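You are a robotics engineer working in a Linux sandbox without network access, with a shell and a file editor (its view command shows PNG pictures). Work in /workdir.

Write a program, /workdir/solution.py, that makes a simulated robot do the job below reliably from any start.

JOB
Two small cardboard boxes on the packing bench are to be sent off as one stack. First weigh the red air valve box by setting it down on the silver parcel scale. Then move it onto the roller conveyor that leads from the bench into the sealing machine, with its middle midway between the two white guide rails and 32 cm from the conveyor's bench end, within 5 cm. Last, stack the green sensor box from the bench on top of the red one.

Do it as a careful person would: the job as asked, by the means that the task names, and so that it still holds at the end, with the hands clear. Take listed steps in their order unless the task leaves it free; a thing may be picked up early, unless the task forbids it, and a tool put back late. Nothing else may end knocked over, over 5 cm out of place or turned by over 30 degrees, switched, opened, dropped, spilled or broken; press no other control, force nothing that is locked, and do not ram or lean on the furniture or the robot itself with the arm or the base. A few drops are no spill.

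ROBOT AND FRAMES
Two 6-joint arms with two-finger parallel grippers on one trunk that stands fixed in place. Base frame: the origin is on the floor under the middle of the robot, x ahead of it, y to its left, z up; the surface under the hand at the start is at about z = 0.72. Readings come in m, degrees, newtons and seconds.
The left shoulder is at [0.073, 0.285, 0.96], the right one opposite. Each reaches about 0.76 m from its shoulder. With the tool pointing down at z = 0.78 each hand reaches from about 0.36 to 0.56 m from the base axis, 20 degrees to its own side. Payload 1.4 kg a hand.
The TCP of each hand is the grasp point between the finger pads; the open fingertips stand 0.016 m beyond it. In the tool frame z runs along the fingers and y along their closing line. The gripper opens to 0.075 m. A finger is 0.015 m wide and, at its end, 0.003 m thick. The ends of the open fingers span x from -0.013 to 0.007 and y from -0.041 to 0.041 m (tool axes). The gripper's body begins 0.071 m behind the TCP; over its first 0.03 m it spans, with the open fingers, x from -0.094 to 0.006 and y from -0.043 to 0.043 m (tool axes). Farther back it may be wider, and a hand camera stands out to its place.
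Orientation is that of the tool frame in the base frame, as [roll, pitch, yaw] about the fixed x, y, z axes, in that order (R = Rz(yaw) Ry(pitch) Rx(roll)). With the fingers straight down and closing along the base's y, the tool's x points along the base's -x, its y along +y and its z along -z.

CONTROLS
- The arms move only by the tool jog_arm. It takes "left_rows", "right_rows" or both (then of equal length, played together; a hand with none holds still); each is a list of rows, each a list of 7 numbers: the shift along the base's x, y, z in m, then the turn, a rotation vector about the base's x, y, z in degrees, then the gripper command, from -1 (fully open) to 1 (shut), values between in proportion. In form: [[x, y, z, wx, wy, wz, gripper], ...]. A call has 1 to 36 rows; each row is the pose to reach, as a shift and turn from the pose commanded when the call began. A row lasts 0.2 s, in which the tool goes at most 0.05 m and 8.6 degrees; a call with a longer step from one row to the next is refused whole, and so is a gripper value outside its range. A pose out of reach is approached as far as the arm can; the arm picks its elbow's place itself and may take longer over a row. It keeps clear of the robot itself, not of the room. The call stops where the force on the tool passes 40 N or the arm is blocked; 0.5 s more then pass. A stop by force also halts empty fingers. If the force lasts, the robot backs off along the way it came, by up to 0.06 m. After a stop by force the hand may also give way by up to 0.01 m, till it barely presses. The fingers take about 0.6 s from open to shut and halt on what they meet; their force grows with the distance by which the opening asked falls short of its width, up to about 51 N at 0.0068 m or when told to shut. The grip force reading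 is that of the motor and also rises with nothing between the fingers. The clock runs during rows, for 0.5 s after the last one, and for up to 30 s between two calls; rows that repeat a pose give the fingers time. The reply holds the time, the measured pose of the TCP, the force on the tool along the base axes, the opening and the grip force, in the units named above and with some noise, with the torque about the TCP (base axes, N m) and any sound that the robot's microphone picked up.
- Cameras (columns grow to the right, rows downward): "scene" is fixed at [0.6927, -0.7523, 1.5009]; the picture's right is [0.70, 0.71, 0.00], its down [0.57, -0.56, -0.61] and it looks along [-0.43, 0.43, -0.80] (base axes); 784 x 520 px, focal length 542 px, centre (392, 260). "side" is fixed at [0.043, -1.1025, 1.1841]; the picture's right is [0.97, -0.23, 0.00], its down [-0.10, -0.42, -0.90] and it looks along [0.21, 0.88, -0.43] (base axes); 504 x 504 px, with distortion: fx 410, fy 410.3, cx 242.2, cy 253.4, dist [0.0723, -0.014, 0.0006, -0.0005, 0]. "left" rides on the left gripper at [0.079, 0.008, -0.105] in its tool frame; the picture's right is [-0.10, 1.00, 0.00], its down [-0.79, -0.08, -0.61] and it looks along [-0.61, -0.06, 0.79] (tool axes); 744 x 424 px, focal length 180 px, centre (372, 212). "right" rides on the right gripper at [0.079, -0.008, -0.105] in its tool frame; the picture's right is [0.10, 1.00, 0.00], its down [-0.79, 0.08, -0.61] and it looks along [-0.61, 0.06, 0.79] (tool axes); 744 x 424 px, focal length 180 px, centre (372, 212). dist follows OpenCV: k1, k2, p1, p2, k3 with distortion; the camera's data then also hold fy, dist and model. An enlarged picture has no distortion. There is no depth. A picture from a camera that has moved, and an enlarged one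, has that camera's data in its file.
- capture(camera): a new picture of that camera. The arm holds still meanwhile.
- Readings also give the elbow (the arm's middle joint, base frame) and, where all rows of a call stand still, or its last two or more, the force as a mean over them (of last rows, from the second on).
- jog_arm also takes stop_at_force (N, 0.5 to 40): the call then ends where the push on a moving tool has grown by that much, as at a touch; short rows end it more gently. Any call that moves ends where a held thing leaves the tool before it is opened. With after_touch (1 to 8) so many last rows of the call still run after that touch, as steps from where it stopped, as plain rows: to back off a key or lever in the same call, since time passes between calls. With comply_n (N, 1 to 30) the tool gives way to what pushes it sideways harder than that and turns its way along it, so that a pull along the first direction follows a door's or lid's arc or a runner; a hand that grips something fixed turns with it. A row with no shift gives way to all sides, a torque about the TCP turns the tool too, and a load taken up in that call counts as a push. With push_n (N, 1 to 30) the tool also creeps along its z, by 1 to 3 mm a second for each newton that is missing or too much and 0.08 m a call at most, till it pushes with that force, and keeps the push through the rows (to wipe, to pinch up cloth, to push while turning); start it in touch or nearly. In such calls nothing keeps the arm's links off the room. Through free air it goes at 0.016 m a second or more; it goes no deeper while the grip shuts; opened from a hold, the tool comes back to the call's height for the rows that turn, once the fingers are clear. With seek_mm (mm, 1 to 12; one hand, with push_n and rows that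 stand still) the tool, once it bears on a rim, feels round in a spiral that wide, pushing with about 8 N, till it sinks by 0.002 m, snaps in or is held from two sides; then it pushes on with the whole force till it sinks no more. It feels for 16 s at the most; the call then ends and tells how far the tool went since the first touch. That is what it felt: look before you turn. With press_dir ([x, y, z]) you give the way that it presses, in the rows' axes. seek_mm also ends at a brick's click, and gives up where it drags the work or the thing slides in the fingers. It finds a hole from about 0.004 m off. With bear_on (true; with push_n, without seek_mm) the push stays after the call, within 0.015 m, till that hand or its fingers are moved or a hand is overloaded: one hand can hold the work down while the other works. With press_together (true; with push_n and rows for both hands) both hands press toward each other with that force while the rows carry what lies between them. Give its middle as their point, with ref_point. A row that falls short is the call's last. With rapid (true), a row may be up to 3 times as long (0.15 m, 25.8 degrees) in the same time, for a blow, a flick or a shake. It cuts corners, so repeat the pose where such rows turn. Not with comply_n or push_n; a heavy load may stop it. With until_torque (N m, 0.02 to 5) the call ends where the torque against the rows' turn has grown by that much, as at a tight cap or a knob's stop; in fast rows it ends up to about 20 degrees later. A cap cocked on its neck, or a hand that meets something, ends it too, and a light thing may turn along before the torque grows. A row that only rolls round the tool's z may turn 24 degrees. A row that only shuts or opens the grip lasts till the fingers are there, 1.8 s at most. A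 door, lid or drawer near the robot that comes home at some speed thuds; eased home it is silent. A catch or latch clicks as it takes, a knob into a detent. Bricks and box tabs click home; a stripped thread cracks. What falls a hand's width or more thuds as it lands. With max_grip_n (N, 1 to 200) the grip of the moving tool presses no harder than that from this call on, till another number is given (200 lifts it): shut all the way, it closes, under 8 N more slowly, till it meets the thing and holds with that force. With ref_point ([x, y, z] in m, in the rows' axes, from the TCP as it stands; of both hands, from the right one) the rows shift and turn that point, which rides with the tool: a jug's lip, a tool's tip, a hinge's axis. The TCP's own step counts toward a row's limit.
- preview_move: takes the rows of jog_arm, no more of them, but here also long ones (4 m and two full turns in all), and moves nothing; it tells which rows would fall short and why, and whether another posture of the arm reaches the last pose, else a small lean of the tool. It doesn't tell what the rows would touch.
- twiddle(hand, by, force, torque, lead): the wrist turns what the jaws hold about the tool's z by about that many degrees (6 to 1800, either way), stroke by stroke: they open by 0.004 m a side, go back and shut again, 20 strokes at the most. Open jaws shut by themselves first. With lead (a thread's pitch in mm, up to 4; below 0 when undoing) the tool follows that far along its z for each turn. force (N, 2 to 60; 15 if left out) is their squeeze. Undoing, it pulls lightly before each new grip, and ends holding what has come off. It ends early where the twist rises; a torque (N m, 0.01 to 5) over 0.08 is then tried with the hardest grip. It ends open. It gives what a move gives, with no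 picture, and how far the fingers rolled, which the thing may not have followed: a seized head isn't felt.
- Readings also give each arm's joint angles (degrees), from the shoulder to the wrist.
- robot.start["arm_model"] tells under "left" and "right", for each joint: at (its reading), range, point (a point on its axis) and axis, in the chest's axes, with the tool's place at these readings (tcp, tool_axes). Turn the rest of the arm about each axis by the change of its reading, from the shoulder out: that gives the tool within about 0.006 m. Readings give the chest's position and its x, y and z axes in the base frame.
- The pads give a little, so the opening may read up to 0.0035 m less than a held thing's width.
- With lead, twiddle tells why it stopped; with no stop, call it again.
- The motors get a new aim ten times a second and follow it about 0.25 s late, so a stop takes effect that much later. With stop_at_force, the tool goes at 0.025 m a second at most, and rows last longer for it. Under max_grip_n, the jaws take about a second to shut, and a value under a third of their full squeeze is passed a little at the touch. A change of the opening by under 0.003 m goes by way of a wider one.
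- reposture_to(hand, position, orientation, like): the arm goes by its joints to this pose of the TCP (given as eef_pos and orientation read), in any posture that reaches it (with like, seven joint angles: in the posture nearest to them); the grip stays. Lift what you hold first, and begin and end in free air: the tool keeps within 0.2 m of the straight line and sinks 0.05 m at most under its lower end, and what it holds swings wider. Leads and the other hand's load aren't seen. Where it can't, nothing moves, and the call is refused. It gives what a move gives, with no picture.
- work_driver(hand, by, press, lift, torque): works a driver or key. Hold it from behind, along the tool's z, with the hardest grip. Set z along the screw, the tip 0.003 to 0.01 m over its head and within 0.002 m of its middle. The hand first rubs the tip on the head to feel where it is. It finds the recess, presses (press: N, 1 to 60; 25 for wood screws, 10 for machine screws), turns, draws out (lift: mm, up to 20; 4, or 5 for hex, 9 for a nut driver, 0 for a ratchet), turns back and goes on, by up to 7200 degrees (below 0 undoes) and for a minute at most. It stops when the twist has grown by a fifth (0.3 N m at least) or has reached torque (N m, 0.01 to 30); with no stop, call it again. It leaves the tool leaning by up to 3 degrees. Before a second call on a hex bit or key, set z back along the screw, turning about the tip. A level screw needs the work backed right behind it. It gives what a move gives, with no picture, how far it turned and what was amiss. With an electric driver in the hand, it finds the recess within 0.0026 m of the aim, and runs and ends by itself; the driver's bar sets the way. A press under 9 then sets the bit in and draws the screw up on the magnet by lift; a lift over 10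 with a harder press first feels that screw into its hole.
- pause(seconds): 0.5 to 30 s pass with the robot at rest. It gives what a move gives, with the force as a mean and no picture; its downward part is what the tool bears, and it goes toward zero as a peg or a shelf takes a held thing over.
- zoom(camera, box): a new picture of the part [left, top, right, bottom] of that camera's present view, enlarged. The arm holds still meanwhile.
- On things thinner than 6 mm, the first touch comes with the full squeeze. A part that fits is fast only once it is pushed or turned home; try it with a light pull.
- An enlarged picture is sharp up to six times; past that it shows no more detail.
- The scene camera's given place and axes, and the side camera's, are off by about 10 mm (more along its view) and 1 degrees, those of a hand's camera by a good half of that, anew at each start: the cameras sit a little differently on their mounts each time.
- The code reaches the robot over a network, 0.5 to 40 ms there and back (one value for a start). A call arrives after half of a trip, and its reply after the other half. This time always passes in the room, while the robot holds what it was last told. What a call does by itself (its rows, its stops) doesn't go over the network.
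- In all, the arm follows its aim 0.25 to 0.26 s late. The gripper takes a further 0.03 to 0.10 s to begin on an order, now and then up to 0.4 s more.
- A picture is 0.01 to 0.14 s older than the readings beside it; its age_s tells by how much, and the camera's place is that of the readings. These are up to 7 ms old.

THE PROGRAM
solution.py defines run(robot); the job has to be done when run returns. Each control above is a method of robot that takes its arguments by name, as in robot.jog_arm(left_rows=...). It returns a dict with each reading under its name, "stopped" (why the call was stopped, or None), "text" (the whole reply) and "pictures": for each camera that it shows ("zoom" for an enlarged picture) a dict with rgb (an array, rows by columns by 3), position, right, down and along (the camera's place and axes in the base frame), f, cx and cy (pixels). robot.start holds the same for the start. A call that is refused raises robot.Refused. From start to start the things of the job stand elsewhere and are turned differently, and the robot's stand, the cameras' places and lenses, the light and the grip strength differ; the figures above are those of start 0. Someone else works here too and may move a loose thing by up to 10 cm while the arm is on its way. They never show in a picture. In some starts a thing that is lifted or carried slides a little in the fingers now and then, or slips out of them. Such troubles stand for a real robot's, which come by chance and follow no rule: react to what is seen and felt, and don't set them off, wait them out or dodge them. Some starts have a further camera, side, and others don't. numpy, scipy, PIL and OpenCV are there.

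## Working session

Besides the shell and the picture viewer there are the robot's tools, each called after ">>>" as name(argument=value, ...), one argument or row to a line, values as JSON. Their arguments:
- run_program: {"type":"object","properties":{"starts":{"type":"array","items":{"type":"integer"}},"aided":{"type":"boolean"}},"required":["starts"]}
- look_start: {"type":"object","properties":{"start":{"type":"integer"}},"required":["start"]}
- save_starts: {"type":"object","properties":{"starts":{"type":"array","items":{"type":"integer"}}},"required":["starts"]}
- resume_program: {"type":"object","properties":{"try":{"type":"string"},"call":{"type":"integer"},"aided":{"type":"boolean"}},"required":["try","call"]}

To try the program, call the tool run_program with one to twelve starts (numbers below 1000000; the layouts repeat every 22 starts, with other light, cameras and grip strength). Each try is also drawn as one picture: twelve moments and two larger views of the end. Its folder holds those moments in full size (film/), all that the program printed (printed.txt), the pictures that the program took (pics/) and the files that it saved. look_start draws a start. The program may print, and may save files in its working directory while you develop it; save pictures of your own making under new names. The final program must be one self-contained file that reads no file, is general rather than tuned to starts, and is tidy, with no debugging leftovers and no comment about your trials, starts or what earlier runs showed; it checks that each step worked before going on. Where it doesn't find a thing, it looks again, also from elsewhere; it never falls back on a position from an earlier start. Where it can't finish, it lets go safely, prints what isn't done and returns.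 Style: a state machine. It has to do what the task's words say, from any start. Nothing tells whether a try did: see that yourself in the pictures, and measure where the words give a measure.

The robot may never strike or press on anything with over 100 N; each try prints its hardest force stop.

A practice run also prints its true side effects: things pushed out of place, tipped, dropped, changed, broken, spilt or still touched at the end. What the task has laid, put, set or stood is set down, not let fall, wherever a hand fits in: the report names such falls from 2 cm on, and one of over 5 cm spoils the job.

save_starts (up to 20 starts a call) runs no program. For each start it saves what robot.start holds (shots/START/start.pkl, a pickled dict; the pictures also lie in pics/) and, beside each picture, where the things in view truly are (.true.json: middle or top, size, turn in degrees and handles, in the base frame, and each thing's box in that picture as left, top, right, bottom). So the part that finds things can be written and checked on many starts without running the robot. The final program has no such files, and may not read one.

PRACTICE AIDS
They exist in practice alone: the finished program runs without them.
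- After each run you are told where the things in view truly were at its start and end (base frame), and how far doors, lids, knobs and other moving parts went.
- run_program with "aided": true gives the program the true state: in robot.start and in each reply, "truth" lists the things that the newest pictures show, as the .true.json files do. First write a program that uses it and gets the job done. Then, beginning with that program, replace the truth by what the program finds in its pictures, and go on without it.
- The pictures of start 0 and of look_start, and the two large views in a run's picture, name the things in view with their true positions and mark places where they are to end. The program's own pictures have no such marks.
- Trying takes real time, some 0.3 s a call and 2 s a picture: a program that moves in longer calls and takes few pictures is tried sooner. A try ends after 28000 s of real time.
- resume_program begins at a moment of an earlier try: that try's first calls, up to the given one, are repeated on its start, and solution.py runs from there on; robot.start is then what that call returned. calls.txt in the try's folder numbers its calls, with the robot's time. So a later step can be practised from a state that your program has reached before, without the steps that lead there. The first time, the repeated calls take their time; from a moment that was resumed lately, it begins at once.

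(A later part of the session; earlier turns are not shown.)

```bash
cd /workdir; ls; ls runs | tail -20; wc -l src/*.py; cat runs/007_start4/debug.txt | head -80
```

```text
dev
pics
runs
shots
solution.py
src
start0
003_start0
004_start0
005_start0
006_start0
006_start12
006_start17
006_start19
006_start3
006_start5
007_start4
  119 src/a_geometry.py
  186 src/b_view.py
  187 src/c_box.py
   81 src/d_scale.py
  110 src/e_conveyor.py
   47 src/f_fingers.py
   73 src/g_linkage.py
  120 src/h_arm.py
  131 src/i_planning.py
  111 src/j_world.py
  380 src/k_job.py
 1545 total
   find red box scene 0.68
   find green box scene 0.88
   find scale scene 0.99
   find conveyor scene 0.74
search -> check_conveyor red b [ 422.1 -288.5  743.4] y93 l0 err[ 5.1  0.5 -3.6] 0.3 tl0 green [ 549.8 -275.   732.1] y168 l1 err[ 1.8  3.  -9.9] -0.1 tl0 scale [ 426.9 -499.9  733.8] y0 l0 err[ 3.9  0.1 -6.2] 0.2 tl0 conve [  33.1 -538.9  719.7] y0 l1 err[ 8.1 -2.9 -0.3] 0.4 tl0 
    #3 jog l 13 p [251.4 413.1 986.8] F [ 2.2 -0.3  0.3] o 75.1 0.0  ["left joints allow a turn about the tool's z of:[120.0, -120.0]"]
    #4 jog r 8 p [ 182.1 -502.2  959.6] F [-1.5  4.3 -1.9] o 75.1 0.1  ["right joints allow a turn about the tool's z of:[120.0, -120.0]"]
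    #5 look 0 r fq0.88
check_conveyor -> choose red b [ 405.4 -297.7  743.4] y93 l0 err[-11.6  -8.7  -3.6] 0.3 tl0 green [ 533.1 -284.2  732.1] y168 l1 err[-14.9  -6.2  -9.9] -0.1 tl0 scale [ 410.2 -509.1  733.8] y0 l0 err[-12.8  -9.1  -6.2] 0.2 tl0 conve [  16.4 -548.1  720. ] y0 l0 err[ -8.6 -12.1   0. ] 0.4 tl0 
choose -> approach 
approach -> draw_nearer 
draw_nearer -> give_up 
give_up -> None 
```

```bash
cd /workdir; cat src/a_geometry.py src/b_view.py src/c_box.py
```

```text
"""Weigh the red box, set it on the conveyor and stack the green box on it.

The program is a state machine (class Job).  Fixed cameras give a first idea of where things
are; every grasp and every placing is then aimed with the camera of the hand that does it.
Lengths are in metres and angles in degrees, in the base frame unless said otherwise.
"""
import itertools
from collections import Counter
from dataclasses import dataclass

import cv2
import numpy as np
from scipy import ndimage
from scipy.spatial.transform import Rotation

X, Y, Z = np.eye(3)
BENCH_Z = 0.722


# ------------------------------------------------------------------------------------ geometry

def unit(v):
    return np.asarray(v, float) / np.linalg.norm(v)


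def turn(rotvec):
    """Rotation matrices of rotation vectors in degrees."""
    matrices = Rotation.from_rotvec(np.reshape(rotvec, (-1, 3)), degrees=True).as_matrix()
    return matrices.reshape(np.shape(rotvec) + (3,))


def rotated(R, v):
    return (R @ v[..., None])[..., 0]


def rotvec(R):
    return Rotation.from_matrix(R).as_rotvec(degrees=True)


def angle_between(a, b):
    return np.degrees(np.arccos(np.clip(unit(a) @ unit(b), -1, 1)))


def shortest_turn(a, b):
    """The smallest rotation that takes direction a to direction b."""
    axis = np.cross(a, b)
    if np.linalg.norm(axis) < 1e-9:
        return np.eye(3)
    return turn(unit(axis) * angle_between(a, b))


def heading(v):
    v = np.asarray(v)
    return np.degrees(np.arctan2(v[..., 1], v[..., 0]))


def wrap(angle, period=360.0):
    return (angle + period / 2) % period - period / 2


def flat_distance(a, b):
    return float(np.hypot(a[0] - b[0], a[1] - b[1]))


class Pose:
    """A place p and a rotation R, or arrays of them."""

    def __init__(self, p, R):
        self.p, self.R = np.array(p, float), np.array(R, float)

    @staticmethod
    def level(x, y, z, yaw):
        return Pose([x, y, z], turn(Z * yaw))

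    @staticmethod
    def stack(poses):
        return Pose([pose.p for pose in poses], [pose.R for pose in poses])

    def __getitem__(self, index):
        return Pose(self.p[index], self.R[index])

    def __matmul__(self, other):
        return Pose(self.p + rotated(self.R, other.p), self.R @ other.R)

    def inverse(self):
        return Pose(-self.R.T @ self.p, self.R.T)

    def apply(self, points):
        spread = self.p[..., None, :] if self.p.ndim > 1 else self.p
        return np.asarray(points) @ np.swapaxes(self.R, -1, -2) + spread

    def shifted(self, step):
        return Pose(self.p + step, self.R)

    def turned(self, R, about):
        return Pose(about + R @ (self.p - about), R @ self.R)

    @property
    def yaw(self):
        return heading(self.R[..., 0])

    @property
    def lean(self):
        return angle_between(self.R[:, 2], Z)

    def is_near(self, other, length, angle):
        return (np.linalg.norm(self.p - other.p) < length
                and np.linalg.norm(rotvec(self.R @ other.R.T)) < angle)


HOME = Pose.level(0, 0, 0, 0)
HALF_TURN = Pose.level(0, 0, 0, 180)


def rectangle(centre, half_a, half_b):
    centre, a, b = (np.asarray(v, float) for v in (centre, half_a, half_b))
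    return np.array([centre - a - b, centre + a - b, centre + a + b, centre - a + b])


# ------------------------------------------------------------------------------------ pictures

class View:
    """A picture without distortion or colour cast, and the pinhole camera that took it."""

    def __init__(self, picture, like=None):
        rgb = np.asarray(picture["rgb"], np.float32)
        self.f, self.centre = picture["f"], np.array([picture["cx"], picture["cy"]]) - 0.5
        if picture.get("dist") is not None:
            ideal = np.array([[self.f, 0, self.centre[0]], [0, self.f, self.centre[1]], [0, 0, 1]])
            real = ideal.copy()
            real[1, 1] = picture.get("fy", self.f)
            rgb = cv2.undistort(rgb, real, np.asarray(picture["dist"], float), None, ideal)
        few = rgb[::4, ::4].reshape(-1, 3)
        neutral = few[(np.ptp(few, axis=1) < 0.25 * few.max(axis=1)) & (few.max(axis=1) < 245)]
        self.cast = like.cast if like else neutral.mean(axis=0) if len(neutral) > 100 else np.ones(3)
        self.rgb = rgb * (self.cast.mean() / self.cast).astype(np.float32)
        self.grey = self.rgb.mean(axis=2)
        self.size = np.array(rgb.shape[1::-1])
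        self.hidden = np.zeros(self.grey.shape, bool)
        self.doubt = 0.003, 0.7     # how far heights and tilts may seem off in this view
        axes = np.array([picture["right"], picture["down"], picture["along"]], float).T
        self.camera = Pose(picture["position"], Rotation.from_matrix(axes).as_matrix())

    def depth(self, points):
        return (np.asarray(points) - self.camera.p) @ self.camera.R[:, 2]

    def project(self, points):
        local = (np.asarray(points) - self.camera.p) @ self.camera.R
        return self.centre + self.f * local[..., :2] / np.maximum(local[..., 2:], 1e-3)

    def rays(self, pixels):
        flat = (np.asarray(pixels, float) - self.centre) / self.f
        return np.concatenate([flat, np.ones_like(flat[..., :1])], axis=-1) @ self.camera.R.T

    def on_plane(self, pixel, z):
        """Where the ray of a pixel comes down to height z, or None."""
        ray = self.rays(pixel)
        if ray[2] > -0.05 or z >= self.camera.p[2]:
            return None
        return self.camera.p + ray * (z - self.camera.p[2]) / ray[2]

    def shows(self, points, margin=0):
        pixels = self.project(points)
        inside = np.all((pixels >= margin) & (pixels <= self.size - 1 - margin), axis=-1)
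        return inside & (self.depth(points) > 0.02)

    @staticmethod
    def sample(image, pixels):
        """Values of an image at a two-dimensional array of pixels."""
        pixels = np.clip(pixels, -1e4, 1e4).astype(np.float32)
        return cv2.remap(image, pixels, None, cv2.INTER_LINEAR, borderMode=cv2.BORDER_REPLICATE)

    def plan(self, frame, radius, cell):
        """The picture laid onto a square in a frame's xy plane, and the cells that are seen."""
        ticks = np.arange(-round(radius / cell), round(radius / cell) + 1) * cell
        x, y = np.meshgrid(ticks, ticks)
        points = frame.apply(np.stack([x, y, 0 * x], axis=-1))
        pixels = self.project(points)
        seen = self.shows(points, 2) & (self.sample(self.hidden.astype(np.float32), pixels) < 0.5)
        blur = np.clip(0.4 * cell * self.f / np.linalg.norm(frame.p - self.camera.p), 0.3, 5)
        return self.sample(cv2.GaussianBlur(self.rgb, (0, 0), blur), pixels), seen

    def sees(self, points, margin):
        """Which points lie in the picture and are not hidden."""
        u, v = np.clip(np.rint(self.project(points)), 0, self.size - 1).astype(int).T
        return self.shows(points, margin) & ~self.hidden[v, u]

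    def hide(self, points):
        """Marks the pixels behind a convex body as hidden."""
        pixels = np.clip(self.project(points), -5e3, 5e3).astype(np.int32)
        mask = cv2.fillConvexPoly(np.zeros(self.grey.shape, np.uint8), cv2.convexHull(pixels), 1)
        self.hidden = self.hidden | (cv2.dilate(mask, np.ones((7, 7), np.uint8)) > 0)


def find_edges(image, pixels, outward, reach, kind="drop", width=2):
    """Along each outward direction, the offset and strength of the best drop, step or valley."""
    offsets = np.arange(-(reach + width), reach + width + 0.25, 0.5)
    along = outward[:, ::-1] * [1, -1]
    line = pixels[:, None] + offsets[None, :, None] * outward[:, None]
    profile = sum(View.sample(image, line + side * along[:, None]) for side in (-1, 0, 1)) / 3
    taps = np.arange(-2 * width, 2 * width + 1) / 2
    bell = np.exp(-2 * (taps / width) ** 2)
    kernel = bell.mean() - bell if kind == "valley" else -taps * bell
    drop = ndimage.correlate1d(profile, 2 * kernel / np.abs(kernel).sum(), axis=1, mode="nearest")
    drop = np.abs(drop) if kind == "step" else drop
    liking = np.where(np.abs(offsets) <= reach, 1 - 0.4 * (offsets / reach) ** 2, 0)
    best = np.clip(np.argmax(drop * liking, axis=1), 1, len(offsets) - 2)
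    before, peak, after = (drop[np.arange(len(best)), best + k] for k in (-1, 0, 1))
    fine = np.clip((after - before) / np.maximum(2 * (2 * peak - before - after), 1e-6), -1, 1)
    return offsets[best] + fine / 2, peak


NO_EDGES = np.zeros((0, 3)), np.zeros((0, 2)), np.zeros(0), np.zeros(0)


def fit_edges(view, pose, measure, reaches, prior):
    """Move a pose until its model's edges lie on the picture's.

    measure(pose, reach) yields model points, outward directions in the picture, the offsets at
    which the edges were seen and weights.  prior(pose) gives residuals in standard deviations.
    Returns the pose and the share of the edge points that agree with it.
    """
    def nudged(pose, step):
        return Pose(pose.p + step[:3] / 1000, turn(step[3:]) @ pose.R)

    agreement = 0.0
    for reach in reaches:
        points, outward, offsets, weights = map(np.concatenate, zip(*measure(pose, reach), NO_EDGES))
        if np.count_nonzero(weights) < 10:
            return pose, 0.0
        seen = np.sum(view.project(pose.apply(points)) * outward, axis=1) + offsets

        def errors(pose):
            edge = np.sum(view.project(pose.apply(points)) * outward, axis=1) - seen
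            return np.concatenate([edge, prior(pose)])

        for spread in (reach / 2, reach / 4, max(reach / 8, 0.5)):
            error = errors(pose)
            slope = np.array([errors(nudged(pose, d)) - error for d in np.eye(6) * 0.05]).T / 0.05
            weight = np.ones(len(error))
            weight[:len(seen)] = weights / (1 + (error[:len(seen)] / spread) ** 2) / (2 * spread) ** 2
            normal = slope.T @ (slope * weight[:, None]) + 1e-4 * np.eye(6)
            pose = nudged(pose, -np.linalg.solve(normal, slope.T @ (weight * error)))
        agreement = np.mean((np.abs(errors(pose)[:len(seen)]) < 1.5) & (weights > 0.1))
    return pose, float(agreement)


def outline_points(view, pose, corners, spacing):
    """Points along the outline of a convex model polygon, and their outward directions."""
    pixels = view.project(pose.apply(corners))
    points, outward = [], []
    for i in range(len(corners)):
        side = pixels[i] - pixels[i - 1]
        length = np.linalg.norm(side)
        if length < 1.5:
            continue
        normal = np.array([side[1], -side[0]]) / length
        normal *= np.sign(normal @ (pixels[i] - pixels.mean(axis=0))) or 1
        count = int(np.clip(length / spacing, 1, 40))
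        for share in (np.arange(count) + 1) / (count + 1):
            points.append(corners[i - 1] + share * (corners[i] - corners[i - 1]))
            outward.append(normal)
    return np.array(points).reshape(-1, 3), np.array(outward).reshape(-1, 2)


def edges_across(view, pose, points, normals, reach, kind, image=None, width=2):
    """Measures the edges at model points, given the normals that lie in the model's surface."""
    keep = view.sees(pose.apply(points), 4)
    points, normals = points[keep], normals[keep]
    if not keep.any():
        return NO_EDGES
    pixels = view.project(pose.apply(points))
    along = view.project(pose.apply(points + 0.002 * np.cross(normals, Z))) - pixels
    outward = along[:, ::-1] * [1, -1] / np.linalg.norm(along, axis=1, keepdims=True)
    beyond = view.project(pose.apply(points + 0.002 * normals)) - pixels
    outward *= np.sign(np.sum(outward * beyond, axis=1, keepdims=True))
    image = view.grey if image is None else image
    offsets, strength = find_edges(image, pixels, outward, reach, kind, width)
    return points, outward, offsets, np.clip((strength - 2) / 10, 0, 1)


def line_points(start, end, normal, count):
    return np.linspace(start, end, count), np.tile(np.asarray(normal, float), (count, 1))


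def resting_prior(view, guess):
    """Holds a pose to the height and the tilt of a guess, and leaves the rest free."""
    up, (height_doubt, tilt_doubt) = guess.R[2], view.doubt
    return lambda pose: np.append(np.degrees((pose.R @ up)[:2]) / tilt_doubt,
                                  (pose.p[2] - guess.p[2]) / height_doubt)


@dataclass
class Sighting:
    pose: Pose
    quality: float      # 0 to 1: how well the model matches the picture


NOT_SEEN = Sighting(None, 0.0)


def best_of(sightings):
    return max(sightings, key=lambda sighting: sighting.quality, default=NOT_SEEN)


# --------------------------------------------------------------------------------------- boxes

WHITE, COLOUR = 1, 2
RESTING_TURNS = [np.eye(3), turn(X * 90), turn(X * -90), turn(X * 180), turn(Y * 90), turn(Y * -90)]


class Box:
    """A white box with coloured ends and a coloured band along its top and each side."""

    def __init__(self, name, size, channel, top_band):
        self.name, self.size, self.channel = name, np.array(size), channel
        a, b, c = self.half = self.size / 2
        self.corners = np.array(list(itertools.product((-a, a), (-b, b), (-c, c))))
        band, side = top_band * b, 0.3 * c
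        self.patches = [
            (COLOUR, Z, rectangle([0, b - band, c], a * X, band * Y)),
            (WHITE, Z, rectangle([0, -band, c], a * X, (b - band) * Y)),
            (WHITE, -Z, rectangle([0, 0, -c], a * X, b * Y))]
        for s in (-1, 1):
            self.patches += [
                (COLOUR, s * X, rectangle([s * a, 0, 0], b * Y, c * Z)),
                (COLOUR, s * Y, rectangle([0, s * b, c - side], a * X, side * Z)),
                (WHITE, s * Y, rectangle([0, s * b, -side], a * X, (c - side) * Z))]

    def height(self, R):
        return float(np.abs(R[2]) @ self.size)

    def resting(self, pose):
        """The box's frame with z up and x along the longer level side, and its half sizes there."""
        up = np.argmax(np.abs(pose.R[2]))
        x, z = pose.R[:, 1 if up == 0 else 0], pose.R[:, up] * np.sign(pose.R[2, up])
        frame = Pose(pose.p, np.array([x, np.cross(z, x), z]).T)
        return frame, np.abs(frame.R.T @ pose.R) @ self.half

    def chroma(self, view):
        """How strongly each pixel has the box's colour, and the mask of those that surely do."""
        r, g, b = cv2.split(cv2.GaussianBlur(view.rgb, (0, 0), 0.6))
        if self.channel == "red":
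            chroma = r - g - np.maximum(g - b, 0) - np.maximum(b - g, 0)
            mask = (chroma > 0.17 * (r + g) + 4)
        else:
            chroma = np.minimum(g - r, 1.6 * (g - b))
            mask = (chroma > 0.11 * (r + g) + 4)
        return np.maximum(chroma, 0), mask

    def facing(self, view, pose):
        eye = pose.inverse().apply(view.camera.p)
        return [patch for patch in self.patches if patch[1] @ (eye - patch[2][0]) > 0]

    def draw(self, view, pose, shape, corner=(0, 0), scale=1.0):
        """The labels WHITE and COLOUR in a window of the picture."""
        labels = np.zeros(shape, np.uint8)
        for label, _, corners in sorted(self.facing(view, pose), key=lambda patch: patch[0]):
            pixels = (view.project(pose.apply(corners)) - corner + 0.5) * scale - 0.5
            cv2.fillConvexPoly(labels, (np.clip(pixels, -2e4, 2e4) * 16).astype(np.int32), label,
                               shift=4)
        return labels


class BoxFinder:
    """Finds the pose of one box in one view."""

    def __init__(self, box, view):
        self.box, self.view = box, view
        self.chroma, mask = box.chroma(view)
        self.mask = ndimage.binary_fill_holes(cv2.morphologyEx(
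            mask.astype(np.uint8), cv2.MORPH_CLOSE, np.ones((3, 3), np.uint8)))
        self.hidden = view.hidden
        self.mask &= ~self.hidden

    def overlap(self, pose):
        pixels = self.view.project(pose.apply(self.box.corners))
        pad = 0.15 * np.ptp(pixels, axis=0).max()
        low = np.clip(pixels.min(axis=0) - pad, 0, self.view.size).astype(int)
        high = np.clip(pixels.max(axis=0) + pad, 0, self.view.size).astype(int)
        if min(high - low) < 4:
            return 0.0
        step = max(1, int(max(high - low) / 120))
        window = np.s_[low[1]:high[1]:step, low[0]:high[0]:step]
        seen = self.mask[window]
        drawn = self.box.draw(self.view, pose, seen.shape, low - (step - 1) / 2, 1 / step) == COLOUR
        drawn &= ~self.hidden[window]
        return np.count_nonzero(drawn & seen) / max(np.count_nonzero(drawn | seen), 1)

    def measure(self, pose, reach):
        view = self.view
        labels = self.box.draw(view, pose, self.mask.shape)
        for label, _, corners in self.box.facing(view, pose):
            points, outward = outline_points(view, pose, corners, 4)
            keep = view.shows(pose.apply(points), 4)
            points, outward = points[keep], outward[keep]
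            pixels = view.project(pose.apply(points))
            u, v = np.rint(pixels + 2 * outward).astype(int).T
            keep = (labels[v, u] < label) & ~self.hidden[v, u]
            if not keep.any():
                continue
            points, outward, pixels = points[keep], outward[keep], pixels[keep]
            if label == COLOUR:
                offsets, drop = find_edges(self.chroma, pixels, outward, reach)
                weights = np.clip((drop - 3) / 12, 0, 1)
            else:
                offsets, drop = find_edges(view.grey, pixels, outward, min(reach, 4), "step")
                weights = np.clip((drop - 2) / 12, 0, 1) * (0.5 if reach <= 4 else 0.11)
            yield points, outward, offsets, weights

    def refine(self, pose, prior=None):
        prior = prior or resting_prior(self.view, pose)
        extent = np.ptp(self.view.project(pose.apply(self.box.corners)), axis=0).max()
        reaches = [max(share * extent, 3) for share in (0.12, 0.08, 0.05, 0.03, 0.02)] + [3]
        pose, agreement = fit_edges(self.view, pose, self.measure, reaches, prior)
        return Sighting(pose, self.overlap(pose) * agreement)

    def blobs(self, z, near, within):
        """Pixel centres of the groups of coloured spots that may belong to the box."""
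        count, _, stats, centres = cv2.connectedComponentsWithStats(self.mask.astype(np.uint8))
        spots = []
        for i in range(1, count):
            place = self.view.on_plane(centres[i], z)
            if place is not None and flat_distance(place, near) < within:
                area = stats[i, cv2.CC_STAT_AREA] * (self.view.depth(place) / self.view.f) ** 2
                if 1e-4 < area < 0.08:
                    spots.append((stats[i, cv2.CC_STAT_AREA], centres[i], place))
        groups = []
        for area, centre, place in sorted(spots, key=lambda spot: -spot[0]):
            for group in groups:
                if flat_distance(place, group[0][2]) < 0.7 * self.box.size[0]:
                    group.append((area, centre, place))
                    break
            else:
                groups.append([(area, centre, place)])
        return [np.average([s[1] for s in g], 0, [s[0] for s in g]) for g in groups[:5]]

    def guesses(self, pixel, floor, rest):
        """The best poses, by overlap, of a box that rests on a floor and shows at a pixel."""
        view, z = self.view, floor + self.box.height(rest) / 2
        first = view.on_plane(pixel, z)
        scale = min(1.0, 36 * view.depth(first) / (view.f * self.box.size[0]))
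        corner = pixel - 56 / scale
        shrink = np.array([[scale, 0, 0], [0, scale, 0]])
        shrink[:, 2] = (0.5 - corner) * scale - 0.5
        seen, visible = (cv2.warpAffine(cv2.blur(image.astype(np.float32), (int(1 / scale),) * 2),
                                        shrink, (112, 112)) for image in (self.mask, ~self.hidden))
        ranked = []
        for yaw in range(0, 360, 10):
            pose, score = Pose(first, turn(Z * yaw) @ rest), 0.0
            for slack in (20, 8):
                drawn = self.box.draw(view, pose, seen.shape, corner, scale) == COLOUR
                drawn = drawn[slack:-slack, slack:-slack].astype(np.float32)
                common = cv2.matchTemplate(seen, drawn, cv2.TM_CCORR)
                either = cv2.matchTemplate(visible, drawn, cv2.TM_CCORR) + seen.sum() - common
                _, score, _, shift = cv2.minMaxLoc(common / np.maximum(either, 1))
                place = view.on_plane(view.project(pose.p) + (np.array(shift) - slack) / scale, z)
                pose = pose if place is None else Pose(place, pose.R)
            ranked.append((score, pose))
        peaks = [r for i, r in enumerate(ranked)
                 if r[0] >= max(ranked[i - 1][0], ranked[(i + 1) % len(ranked)][0], 0.15)]
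        return [pose for _, pose in sorted(peaks, key=lambda r: -r[0])[:4]]

    def search(self, floor, near, within, rests=RESTING_TURNS[:1]):
        """The best sighting of the box at rest near a place."""
        return best_of(self.refine(guess)
                       for pixel in self.blobs(floor + self.box.half[2], near, within) for rest in rests
                       if self.view.on_plane(pixel, floor + self.box.height(rest) / 2) is not None
                       for guess in self.guesses(pixel, floor, rest))

    def in_hand(self, tool, expected):
        """The best sighting of the box between the pads, where it may have slid or swung."""
        def between_pads(pose):
            held = tool.inverse() @ pose
            return np.array([held.p[1] / 0.002, *np.degrees(held.R @ across)[[0, 2]] / 1.5,
                             *(pose.p - expected.p) / 0.02])

        across = np.rint(expected.R.T @ tool.R[:, 1])
        sighting = self.refine(expected, between_pads)
        if sighting.quality > 0.7:
            return sighting
        slid = [expected.turned(turn(tool.R[:, 1] * angle), tool.p).shifted(tool.R @ [x, 0, z])
                for angle in range(-45, 46, 15) for x in np.arange(-0.03, 0.031, 0.01)
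                for z in np.arange(-0.01, 0.031, 0.01)]
        likely = sorted(slid, key=self.overlap)[-6:]
        return best_of([sighting] + [self.refine(pose, between_pads) for pose in likely])


RED = Box("red box", (0.13, 0.06, 0.05), "red", 0.41)
GREEN = Box("green box", (0.09, 0.055, 0.04), "green", 0.43)
```

```bash
cd /workdir; cat src/d_scale.py src/e_conveyor.py src/f_fingers.py src/g_linkage.py src/h_arm.py
```

```text
# --------------------------------------------------------------------------------------- scale

SCALE_Z = BENCH_Z + 0.018
SCALE_HALF = np.array([0.11, 0.085])    # the scale's frame lies in its top, x toward the display
DISPLAY, DISPLAY_HALF = np.array([0.086, 0.0, 0.0]), np.array([0.012, 0.03])
BUTTON, BUTTON_RADIUS = np.array([0.086, 0.055, 0.0]), 0.0095
PAN = np.array([-0.018, 0.0, 0.0])


def rounded_outline(centre, half, corner, count):
    """Points and normals along the straight parts of a rectangle with rounded corners."""
    a, b = half[0] * X, half[1] * Y
    sides = [line_points(centre + n - t + corner * unit(t), centre + n + t - corner * unit(t),
                         unit(n), count) for n, t in ((a, b), (-a, b), (b, a), (-b, a))]
    return tuple(map(np.concatenate, zip(*sides)))


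RING = np.array([turn(Z * angle) @ X for angle in range(0, 360, 30)])
SCALE_EDGES = [rounded_outline(np.zeros(3), SCALE_HALF, 0.02, 24),
               rounded_outline(DISPLAY, DISPLAY_HALF, 0.003, 8),
               (BUTTON + BUTTON_RADIUS * RING, RING)]


def scale_guesses(view, near, within, cell=0.003):
    """The poses at which the scale's edges best match the directions of those in the picture."""
    frame = Pose.level(near[0], near[1], SCALE_Z, 0)
    rgb, seen = view.plan(frame, within + 0.15, cell)
    dx, dy = (cv2.Sobel(np.log(rgb + 20), cv2.CV_32F, *order) / 8 for order in ((1, 0), (0, 1)))
    power = (dx * dx + dy * dy).sum(axis=2) + 0.03 ** 2
    directions = np.dstack([(dx * dx - dy * dy).sum(axis=2), (2 * dx * dy).sum(axis=2)])
    directions = cv2.GaussianBlur(directions * (seen / power)[..., None], (0, 0), 0.8)
    points, normals = map(np.concatenate, zip(*SCALE_EDGES))
    middle = int(0.14 / cell)
    ranked = []
    for yaw in range(0, 360, 4):
        u, v = np.rint((points @ turn(Z * yaw).T)[:, :2] / cell).astype(int).T + middle
        twice = 2 * (np.arctan2(normals[:, 1], normals[:, 0]) + np.radians(yaw))
        template = np.zeros((2 * middle + 1, 2 * middle + 1, 2), np.float32)
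        np.add.at(template, (v, u), np.stack([np.cos(twice), np.sin(twice)], axis=1))
        match = cv2.matchTemplate(directions.astype(np.float32), template, cv2.TM_CCORR)
        _, score, _, place = cv2.minMaxLoc(match)
        x, y = (np.array(place) + middle - len(seen) // 2) * cell
        ranked.append((score, frame @ Pose.level(x, y, 0, yaw)))
    peaks = [r for i, r in enumerate(ranked)
             if r[0] >= max(ranked[i - 1][0], ranked[(i + 1) % len(ranked)][0])]
    return [pose for _, pose in sorted(peaks, key=lambda r: -r[0])[:6]]


def refine_scale(view, guess):
    def measure(pose, reach):
        for (points, normals), kind, sign in zip(SCALE_EDGES, ("step", "step", "drop"), (1, 1, -1)):
            yield edges_across(view, pose, points, sign * normals, reach, kind)

    per_metre = view.f / view.depth(guess.p)
    reaches = [max(length * per_metre, 2.5) for length in (0.012, 0.008, 0.005, 0.003)]
    return Sighting(*fit_edges(view, guess, measure, reaches, resting_prior(view, guess)))


def likeness_to_scale(view, pose):
    """From 0 to 1: whether an outline is mostly seen and holds a green display and a dark button."""
    def colour(points):
        points = points[view.sees(pose.apply(points), 1)]
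        if len(points) < 4:
            return None
        return np.median(View.sample(view.rgb, view.project(pose.apply(points))[None])[0], axis=0)

    display = colour(rounded_outline(DISPLAY, 0.8 * DISPLAY_HALF, 0.001, 6)[0])
    button, around = (colour(BUTTON + share * BUTTON_RADIUS * RING) for share in (0.7, 1.5))
    greenness = 0.0 if display is None else 1 - (display[0] + display[2]) / (2 * display[1] + 1)
    darkness = 0.0 if button is None or around is None else 1 - button.sum() / (around.sum() + 1)
    marks = np.clip(greenness / 0.05, 0, 1) * (greenness < 0.25) + np.clip(darkness / 0.25, 0, 1)
    shown = np.mean(view.sees(pose.apply(SCALE_EDGES[0][0]), 2))
    return min(marks / 1.3, 1) * min(shown / 0.6, 1)


def find_scale(view, near, within):
    fits = [refine_scale(view, guess) for guess in scale_guesses(view, near, within)
            if view.shows(guess.p)]
    return best_of(Sighting(fit.pose, fit.quality * likeness_to_scale(view, fit.pose)) for fit in fits)


# ------------------------------------------------------------------------------------ conveyor

# The conveyor's frame lies in the roller tops at the bench end, midway between the guide rails,
# with x toward the bench.
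ROLLER_Z = 0.72
ROLLER_PITCH, ROLLER_RADIUS = 0.0615, 0.022
ROLLERS = -0.037 - ROLLER_PITCH * np.arange(9)
BENCH_END = line_points([-0.005, -0.25, 0.002], [-0.005, 0.2, 0.002], -X, 40)
RAIL_X = np.array([-0.55, -0.50, -0.34, -0.025])
RAIL_Y = np.array([0.166, 0.167, 0.198, 0.212])
RAIL_HALF, RAIL_LOW, RAIL_HIGH = 0.004, 0.011, 0.039
GOAL = np.array([-0.32, 0.0, 0.0])


def roller_outlines(eye, places):
    """Points and normals along the far side of each roller, as seen from a place."""
    lines = []
    for x in places:
        axis = np.array([x, 0, -ROLLER_RADIUS])
        sight = (axis - eye) * [1, 0, 1]
        away = np.copysign(1, sight[0])
        lean = 90 + np.degrees(np.arcsin(min(ROLLER_RADIUS / np.linalg.norm(sight), 1)))
        edge = axis + ROLLER_RADIUS * turn(-away * lean * Y) @ unit(sight)
        lines.append(line_points(edge - 0.15 * Y, edge + 0.15 * Y, away * X, 9))
    return tuple(map(np.concatenate, zip(*lines)))


def rail_outline(eye, side):
    """Points and normals along both outlines of one guide rail, as seen from a place."""
    x = np.linspace(RAIL_X[0] + 0.01, RAIL_X[-1] - 0.01, 44)
    y = side * np.interp(x, RAIL_X, RAIL_Y)
    points = [np.stack([x, y + face * RAIL_HALF,
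                        np.where(face * (eye[1] - y) > RAIL_HALF, RAIL_LOW, RAIL_HIGH)], axis=1)
              for face in (-1, 1)]
    return np.concatenate(points), np.repeat([-Y, Y], len(x), axis=0)


def guess_conveyor(view, near, within, bench, cell=0.005):
    """The pose at which a field of evenly spaced stripes ends, toward a place on the bench."""
    def stripes(frame):
        rgb, seen = view.plan(frame.shifted(-0.01 * Z), within + 0.35, cell)
        light = np.log(rgb.mean(axis=2) + 15)
        return (light - cv2.GaussianBlur(light, (0, 0), 0.025 / cell)) * seen, seen

    detail, _ = stripes(Pose.level(near[0], near[1], ROLLER_Z, 0))
    fx, fy = np.meshgrid(*[np.fft.fftfreq(1024, cell)] * 2)
    spectrum = np.abs(np.fft.fft2(np.tanh(detail / 0.2), fx.shape))
    peak = np.argmax(spectrum * (np.abs(np.hypot(fx, fy) * ROLLER_PITCH - 1) < 0.12))
    template = np.ones((int(0.52 / cell), int(0.7 / cell)), np.float32)
    template[:, int(0.55 / cell):] = -2
    guesses = []
    for flip in (0, 180):
        frame = Pose.level(near[0], near[1], ROLLER_Z, heading([fx.flat[peak], fy.flat[peak]]) + flip)
        detail, seen = stripes(frame)
        wave = detail * np.exp(2j * np.pi * np.arange(len(seen)) * cell / ROLLER_PITCH)
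        blur = (0.015 / cell, 0.025 / cell)
        share = np.abs(ndimage.gaussian_filter(wave, blur)) / np.sqrt(
            ndimage.gaussian_filter(detail ** 2, blur) + 0.05 ** 2)
        striped = np.clip((share - 0.35) / 0.15, -0.5, 1) * seen
        match = cv2.matchTemplate(striped.astype(np.float32), template, cv2.TM_CCORR)
        x, y = (np.array(cv2.minMaxLoc(match)[3]) - len(seen) // 2) * cell + [0.53, 0.31]
        guesses.append(frame @ Pose.level(x, y, 0, 0))
    return max(guesses, key=lambda pose: pose.inverse().apply(bench)[0])


def refine_conveyor(view, guess):
    """Fits the rollers, then finds the bench end among them and the rails along them."""
    def rollers(pose, reach, places=ROLLERS):
        outlines = roller_outlines(pose.inverse().apply(view.camera.p), places)
        return [edges_across(view, pose, *outlines, reach, "drop")]

    def rails(pose, reach):
        eye = pose.inverse().apply(view.camera.p)
        return [edges_across(view, pose, *rail_outline(eye, side), reach, "drop") for side in (-1, 1)]

    def whole(pose, reach):
        bench_end = edges_across(view, pose, *BENCH_END, reach, "drop")
        return rollers(pose, reach) + [bench_end] + rails(pose, reach)

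    def support(parts, within=1.6):
        return np.array([np.sum((np.abs(offsets) < within) * weights) / max(len(weights), 20)
                         for _, _, offsets, weights in parts])

    def slid(pose, axis, shifts):
        return [pose.shifted(pose.R @ axis * shift) for shift in shifts]

    def fit(start, measure, reaches):
        return fit_edges(view, start, measure, reaches, lambda pose: np.append(
            level(pose), (pose.p - start.p) @ start.R[:, 1] / 0.01))

    def ending_at(pose):
        pose = max(slid(pose, Y, np.arange(-0.15, 0.15, 0.004)),
                   key=lambda option: support(rails(option, 3), 2).sum())
        pose, _ = fit(pose, whole, reaches[1:])
        shares = support(whole(pose, 3))
        beyond = support(rollers(pose, 4, ROLLERS[:2] + 2 * ROLLER_PITCH), 3)[0]
        return Sighting(pose, float(shares @ [0.2, 0.25, 0.275, 0.275] - 0.3 * beyond))

    level = resting_prior(view, guess)
    per_metre = view.f / np.linalg.norm(guess.apply(GOAL / 2) - view.camera.p)
    reaches = [max(length * per_metre, 2.5) for length in (0.02, 0.014, 0.008, 0.005)]
    fitted, _ = max((fit(start, rollers, reaches) for start in slid(guess, X, (-0.02, 0, 0.02))),
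                    key=lambda result: result[1])
    return best_of(map(ending_at, slid(fitted, X, ROLLER_PITCH * np.arange(-2, 3))))


def find_conveyor(view, near, within, bench):
    return refine_conveyor(view, guess_conveyor(view, near, within, bench))


# ------------------------------------------------------------------------------------- fingers

# The outline of a finger as its camera sees it: (tool x, distance from the pad, tool z).
FINGER_EDGE = np.array([
    [-42.5, 1, -33], [-33.5, 1, -19], [-23, 1, -2], [-13, 1, 10], [-8.5, 1, 15], [2.5, 1, 15.5],
    [3.5, 3, 15], [3.5, 7, -4], [3.5, 9, -13], [3.5, 14.5, -28], [3.5, 24, -50], [3.5, 26, -56]]) / 1000
FINGER_FOOT = np.array([[0.005, 0.025, -0.075], [-0.06, 0, -0.075], [-0.09, 0, -0.047]])
GRIPPER_FRONT = rectangle([-0.044, 0, -0.066], 0.05 * X, 0.046 * Y)


def on_finger(points, side, opening):
    return (points + [0, opening / 2, 0]) * [1, side, 1]


def hide_hand(view, tool, opening):
    """Marks the pixels of a hand camera's view that show its own gripper."""
    for side in (-1, 1):
        for part in (FINGER_EDGE[1:9], np.vstack([FINGER_EDGE[[0, 1, 8, 9, 10, 11]], FINGER_FOOT])):
            view.hide(tool.apply(on_finger(part, side, opening)))
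    view.hide(tool.apply(np.vstack([GRIPPER_FRONT, GRIPPER_FRONT - 0.08 * Z])))


def fit_fingers(view, opening):
    """The pose of the dark fingers in a view whose camera is given in the tool's frame."""
    points, outward = [], []
    for side in (-1, 1):
        edge = on_finger(FINGER_EDGE, side, opening)
        pixels = view.project(edge)
        for i in (0, 1, 2, 3, 6, 7, 8, 9):
            normal = side * unit(pixels[i + 1] - pixels[i])[::-1] * [1, -1]
            points += [edge[i] + share * (edge[i + 1] - edge[i]) for share in (0.1, 0.3, 0.5, 0.7, 0.9)]
            outward += [normal] * 5
    points, outward = np.array(points), np.array(outward)
    darkness = -60 * np.log(cv2.GaussianBlur(view.grey, (0, 0), 0.7) + 10)
    shifts = np.array(list(itertools.product(np.arange(-0.018, 0.0181, 0.0015), repeat=3)))
    pixels = view.project(points + shifts[:, None])
    contrast = View.sample(darkness, pixels - 2 * outward) - View.sample(darkness, pixels + 2 * outward)
    guess = Pose(shifts[np.argmax(np.clip(contrast, -15, 40).sum(axis=1))], np.eye(3))

    def measure(pose, reach):
        offsets, drop = find_edges(darkness, view.project(pose.apply(points)), outward, reach)
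        yield points, outward, offsets, np.clip((drop - 5) / 20, 0, 1)

    return Sighting(*fit_edges(view, guess, measure, (4, 3, 3),
                               lambda pose: np.append(rotvec(pose.R) / 0.3, pose.p / 0.01)))


# ---------------------------------------------------------------------------------------- arms

FULLY_OPEN = 0.075
DOWN = np.diag([-1.0, 1.0, -1.0])               # fingers down, closing along y
WRIST_TO_TCP = np.array([0.044, 0.0, 0.1663])   # in tool axes
SHOULDER_OFFSET, UPPER_ARM, FOREARM, WRIST_LINK = 0.02, 0.264, 0.2522, 0.074
FOREARM_BEND = np.arctan2(0.06, 0.245)
JOINT_LOW = np.array([-140, -80, 0, -84, 8, -110])
JOINT_HIGH = np.array([140, 112, 168, 84, 172, 110])


class Linkage:
    """The kinematics of one arm.  Joint angles count as the right arm's do."""

    def __init__(self, base):
        self.base = np.array(base, float)

    def solve(self, pose):
        """Joint angles for tool poses, and how far the arm is from being stretched."""
        def dot(a, b):
            return np.sum(a * b, axis=-1)

        wrist = pose.p - pose.R @ WRIST_TO_TCP - self.base
        azimuth = np.arctan2(wrist[..., 1], wrist[..., 0])
        out = np.stack([np.cos(azimuth), np.sin(azimuth), 0 * azimuth], axis=-1)
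        across = np.cross(Z, out)
        x, z = pose.R[..., 0], pose.R[..., 2]
        lean = np.arctan2(dot(z, out), -z[..., 2])
        r = dot(wrist, out) - WRIST_LINK * np.sin(lean) - SHOULDER_OFFSET
        h = wrist[..., 2] + WRIST_LINK * np.cos(lean)
        span = np.hypot(r, h)
        bend = np.arccos(np.clip(
            (span ** 2 - UPPER_ARM ** 2 - FOREARM ** 2) / (2 * UPPER_ARM * FOREARM), -1, 1))
        shoulder = np.arctan2(r, h) - np.arctan2(FOREARM * np.sin(bend),
                                                 UPPER_ARM + FOREARM * np.cos(bend))
        elbow = bend + FOREARM_BEND
        inward = -np.cos(lean)[..., None] * out - np.sin(lean)[..., None] * Z
        joints = [azimuth, shoulder, elbow, np.pi - lean - shoulder - elbow,
                  np.arccos(np.clip(dot(z, across), -1, 1)),
                  np.arctan2(dot(np.cross(inward, x), z), dot(inward, x))]
        return np.degrees(np.stack(joints, axis=-1)), UPPER_ARM + FOREARM - span

    def pose(self, joints):
        azimuth, shoulder, elbow, wrist, swing, roll = joints
        upper = turn(Y * shoulder)
        fore = turn(Y * (shoulder + elbow - np.degrees(FOREARM_BEND)))
        hand = turn(Y * (shoulder + elbow + wrist))
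        R = hand @ turn(X * (swing - 90)) @ turn(Z * roll)
        p = (SHOULDER_OFFSET * X + UPPER_ARM * upper[:, 2] + FOREARM * fore[:, 2]
             + WRIST_LINK * hand[:, 2] + R @ WRIST_TO_TCP)
        return Pose(self.base, turn(Z * azimuth)) @ Pose(p, R)

    def spare(self, pose):
        """The reach to spare at tool poses; below zero where they cannot be taken."""
        joints, slack = self.solve(pose)
        return np.where(np.all((joints > JOINT_LOW) & (joints < JOINT_HIGH), axis=-1), slack, -1.0)

    def within_reach(self, pose, spare):
        """The pose, drawn toward the shoulder if it lies too far out."""
        inward = unit((self.base - pose.p) * [1, 1, 0])
        options = (pose.shifted(length * inward) for length in np.arange(0, 0.2, 0.005))
        return next((option for option in options if self.spare(option) >= spare), pose)

    def sweep(self, start, end):
        """Poses from start to end by way of the joints, at an evenly changing height."""
        first, last = (self.solve(pose)[0] for pose in (start, end))
        shares = np.linspace(0, 1, 3 + int(np.abs(last - first).max() / 4))[1:-1]
        poses = [self.pose(first + share * (last - first)) for share in shares]
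        for pose, share in zip(poses, shares):
            pose.p[2] = start.p[2] + share * (end.p[2] - start.p[2])
        return [self.within_reach(pose, 0.002) for pose in poses] + [end]


class Blocked(Exception):
    """A move ended before its last pose."""


class Arm:
    """One arm with its gripper and its camera.

    The hand hangs some degrees off its readings.  That tilt is learnt from level things in the
    hand's pictures, and the poses that this class takes and gives are corrected for it.
    """

    def __init__(self, robot, hand, parking_heading):
        self.robot, self.hand, start = robot, hand, robot.start
        waist, shoulder = start["arm_model"][hand]["point"][:2]
        self.linkage = Linkage(np.add(start["chest position"], [waist[0], waist[1], shoulder[2]]))
        self.parking = self.stretched(parking_heading, 0.22, 0.99)
        self.read(start)
        self.grip = -1.0
        self.tilt, self.knows_tilt = np.zeros(3), False
        self.mount = self.reading.inverse() @ View(start["pictures"][hand]).camera
        self.fingers = Sighting(HOME, 0.0)

    def read(self, reply):
        angles = Rotation.from_euler("xyz", reply[self.hand + "_orientation"], degrees=True)
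        self.reading = Pose(reply[self.hand + "_eef_pos"], angles.as_matrix())
        self.opening = reply[self.hand + "_opening"]
        return reply["stopped"]

    def stretched(self, direction, length, z, pitch=0):
        """The pose with the hand that far from the shoulder, its fingers pitched outward."""
        place = self.linkage.base * [1, 1, 0] + turn(Z * direction) @ [length, 0, z]
        return Pose(place, turn(Z * direction) @ turn(-Y * pitch) @ DOWN)

    def facing(self, place):
        return turn(np.multiply.outer(heading(place - self.linkage.base), Z))

    @property
    def pose(self):
        return self.as_true(self.reading)

    def as_true(self, pose):
        return Pose(pose.p, turn(self.facing(pose.p) @ self.tilt) @ pose.R)

    def as_read(self, pose):
        return Pose(pose.p, turn(-self.facing(pose.p) @ self.tilt) @ pose.R)

    def spare(self, pose):
        return self.linkage.spare(self.as_read(pose))

    def within_reach(self, pose, spare=0.006):
        return Pose(self.linkage.within_reach(self.as_read(pose), spare).p, pose.R)

    def sweep(self, start, end):
        return [self.as_true(pose) for pose in self.linkage.sweep(self.as_read(start), self.as_read(end))]

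    def level(self, pose, view):
        """Learns the hand's tilt from a thing that should lie level; returns its pose set right."""
        up = max(np.vstack([pose.R.T, -pose.R.T]), key=lambda axis: axis[2])
        if angle_between(up, Z) > (4.5 if self.knows_tilt else 9):
            return pose
        correction = shortest_turn(up, Z)
        self.tilt = self.tilt + self.facing(self.reading.p).T @ rotvec(correction)
        self.knows_tilt = True
        view.camera = view.camera.turned(correction, self.reading.p)
        return pose.turned(correction, self.reading.p)

    def look(self):
        view = View(self.robot.capture(camera=self.hand)["pictures"][self.hand])
        self.reading = view.camera @ self.mount.inverse()
        if self.fingers.quality < 0.95 and self.opening > FULLY_OPEN - 0.002:
            view.camera = self.mount
            self.fingers = best_of([self.fingers, fit_fingers(view, self.opening)])
        view.camera = self.pose @ self.fingers.pose.inverse() @ self.mount
        view.doubt = 0.01, 4
        hide_hand(view, self.pose, self.opening)
        return view

    def jog(self, poses, **options):
        here = self.reading
        rows = [[*map(float, pose.p - here.p), *map(float, rotvec(pose.R @ here.R.T)), self.grip]
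                for pose in poses]
        return self.read(self.robot.jog_arm(**{self.hand + "_rows": rows}, **options))

    def follow(self, path, step=0.03, **options):
        """Moves through poses, at most a step for each row."""
        poses = spaced([self.reading] + [self.as_read(pose) for pose in path], step, 230 * step)
        while poses:
            batch, poses = poses[:28], poses[28:]
            stopped = self.jog(spaced([self.reading, batch[0]], 0.045, 8) + batch[1:], **options)
            if stopped or not self.reading.is_near(batch[-1], 0.03, 8):
                raise Blocked(stopped or "the arm fell short")

    def move(self, pose, step=0.02, within=0.002, **options):
        """Goes straight to a pose, and makes up for what the soft joints lag behind."""
        for _ in range(3):
            self.follow([pose], step, **options)
            if self.pose.is_near(pose, within, 1.5):
                break

    def set_grip(self, grip, **options):
        self.grip = float(grip)
        self.jog([self.reading] * 3, **options)

    def wait(self, seconds):
        self.read(self.robot.pause(seconds=seconds))


def spaced(path, length, angle):
    """Evenly spaced poses along a path, at most that length and that angle apart."""
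    legs = [(b.p - a.p, rotvec(b.R @ a.R.T)) for a, b in zip(path, path[1:])]
    ends = np.cumsum([0] + [max(np.linalg.norm(shift) / length, np.linalg.norm(spin) / angle, 1e-6)
                            for shift, spin in legs])
    poses = []
    for at in np.linspace(0, ends[-1], int(np.ceil(ends[-1])) + 1)[1:]:
        i = min(np.searchsorted(ends, at), len(legs)) - 1
        share = (at - ends[i]) / (ends[i + 1] - ends[i])
        poses.append(Pose(path[i].p + share * legs[i][0], turn(share * legs[i][1]) @ path[i].R))
    return poses
```

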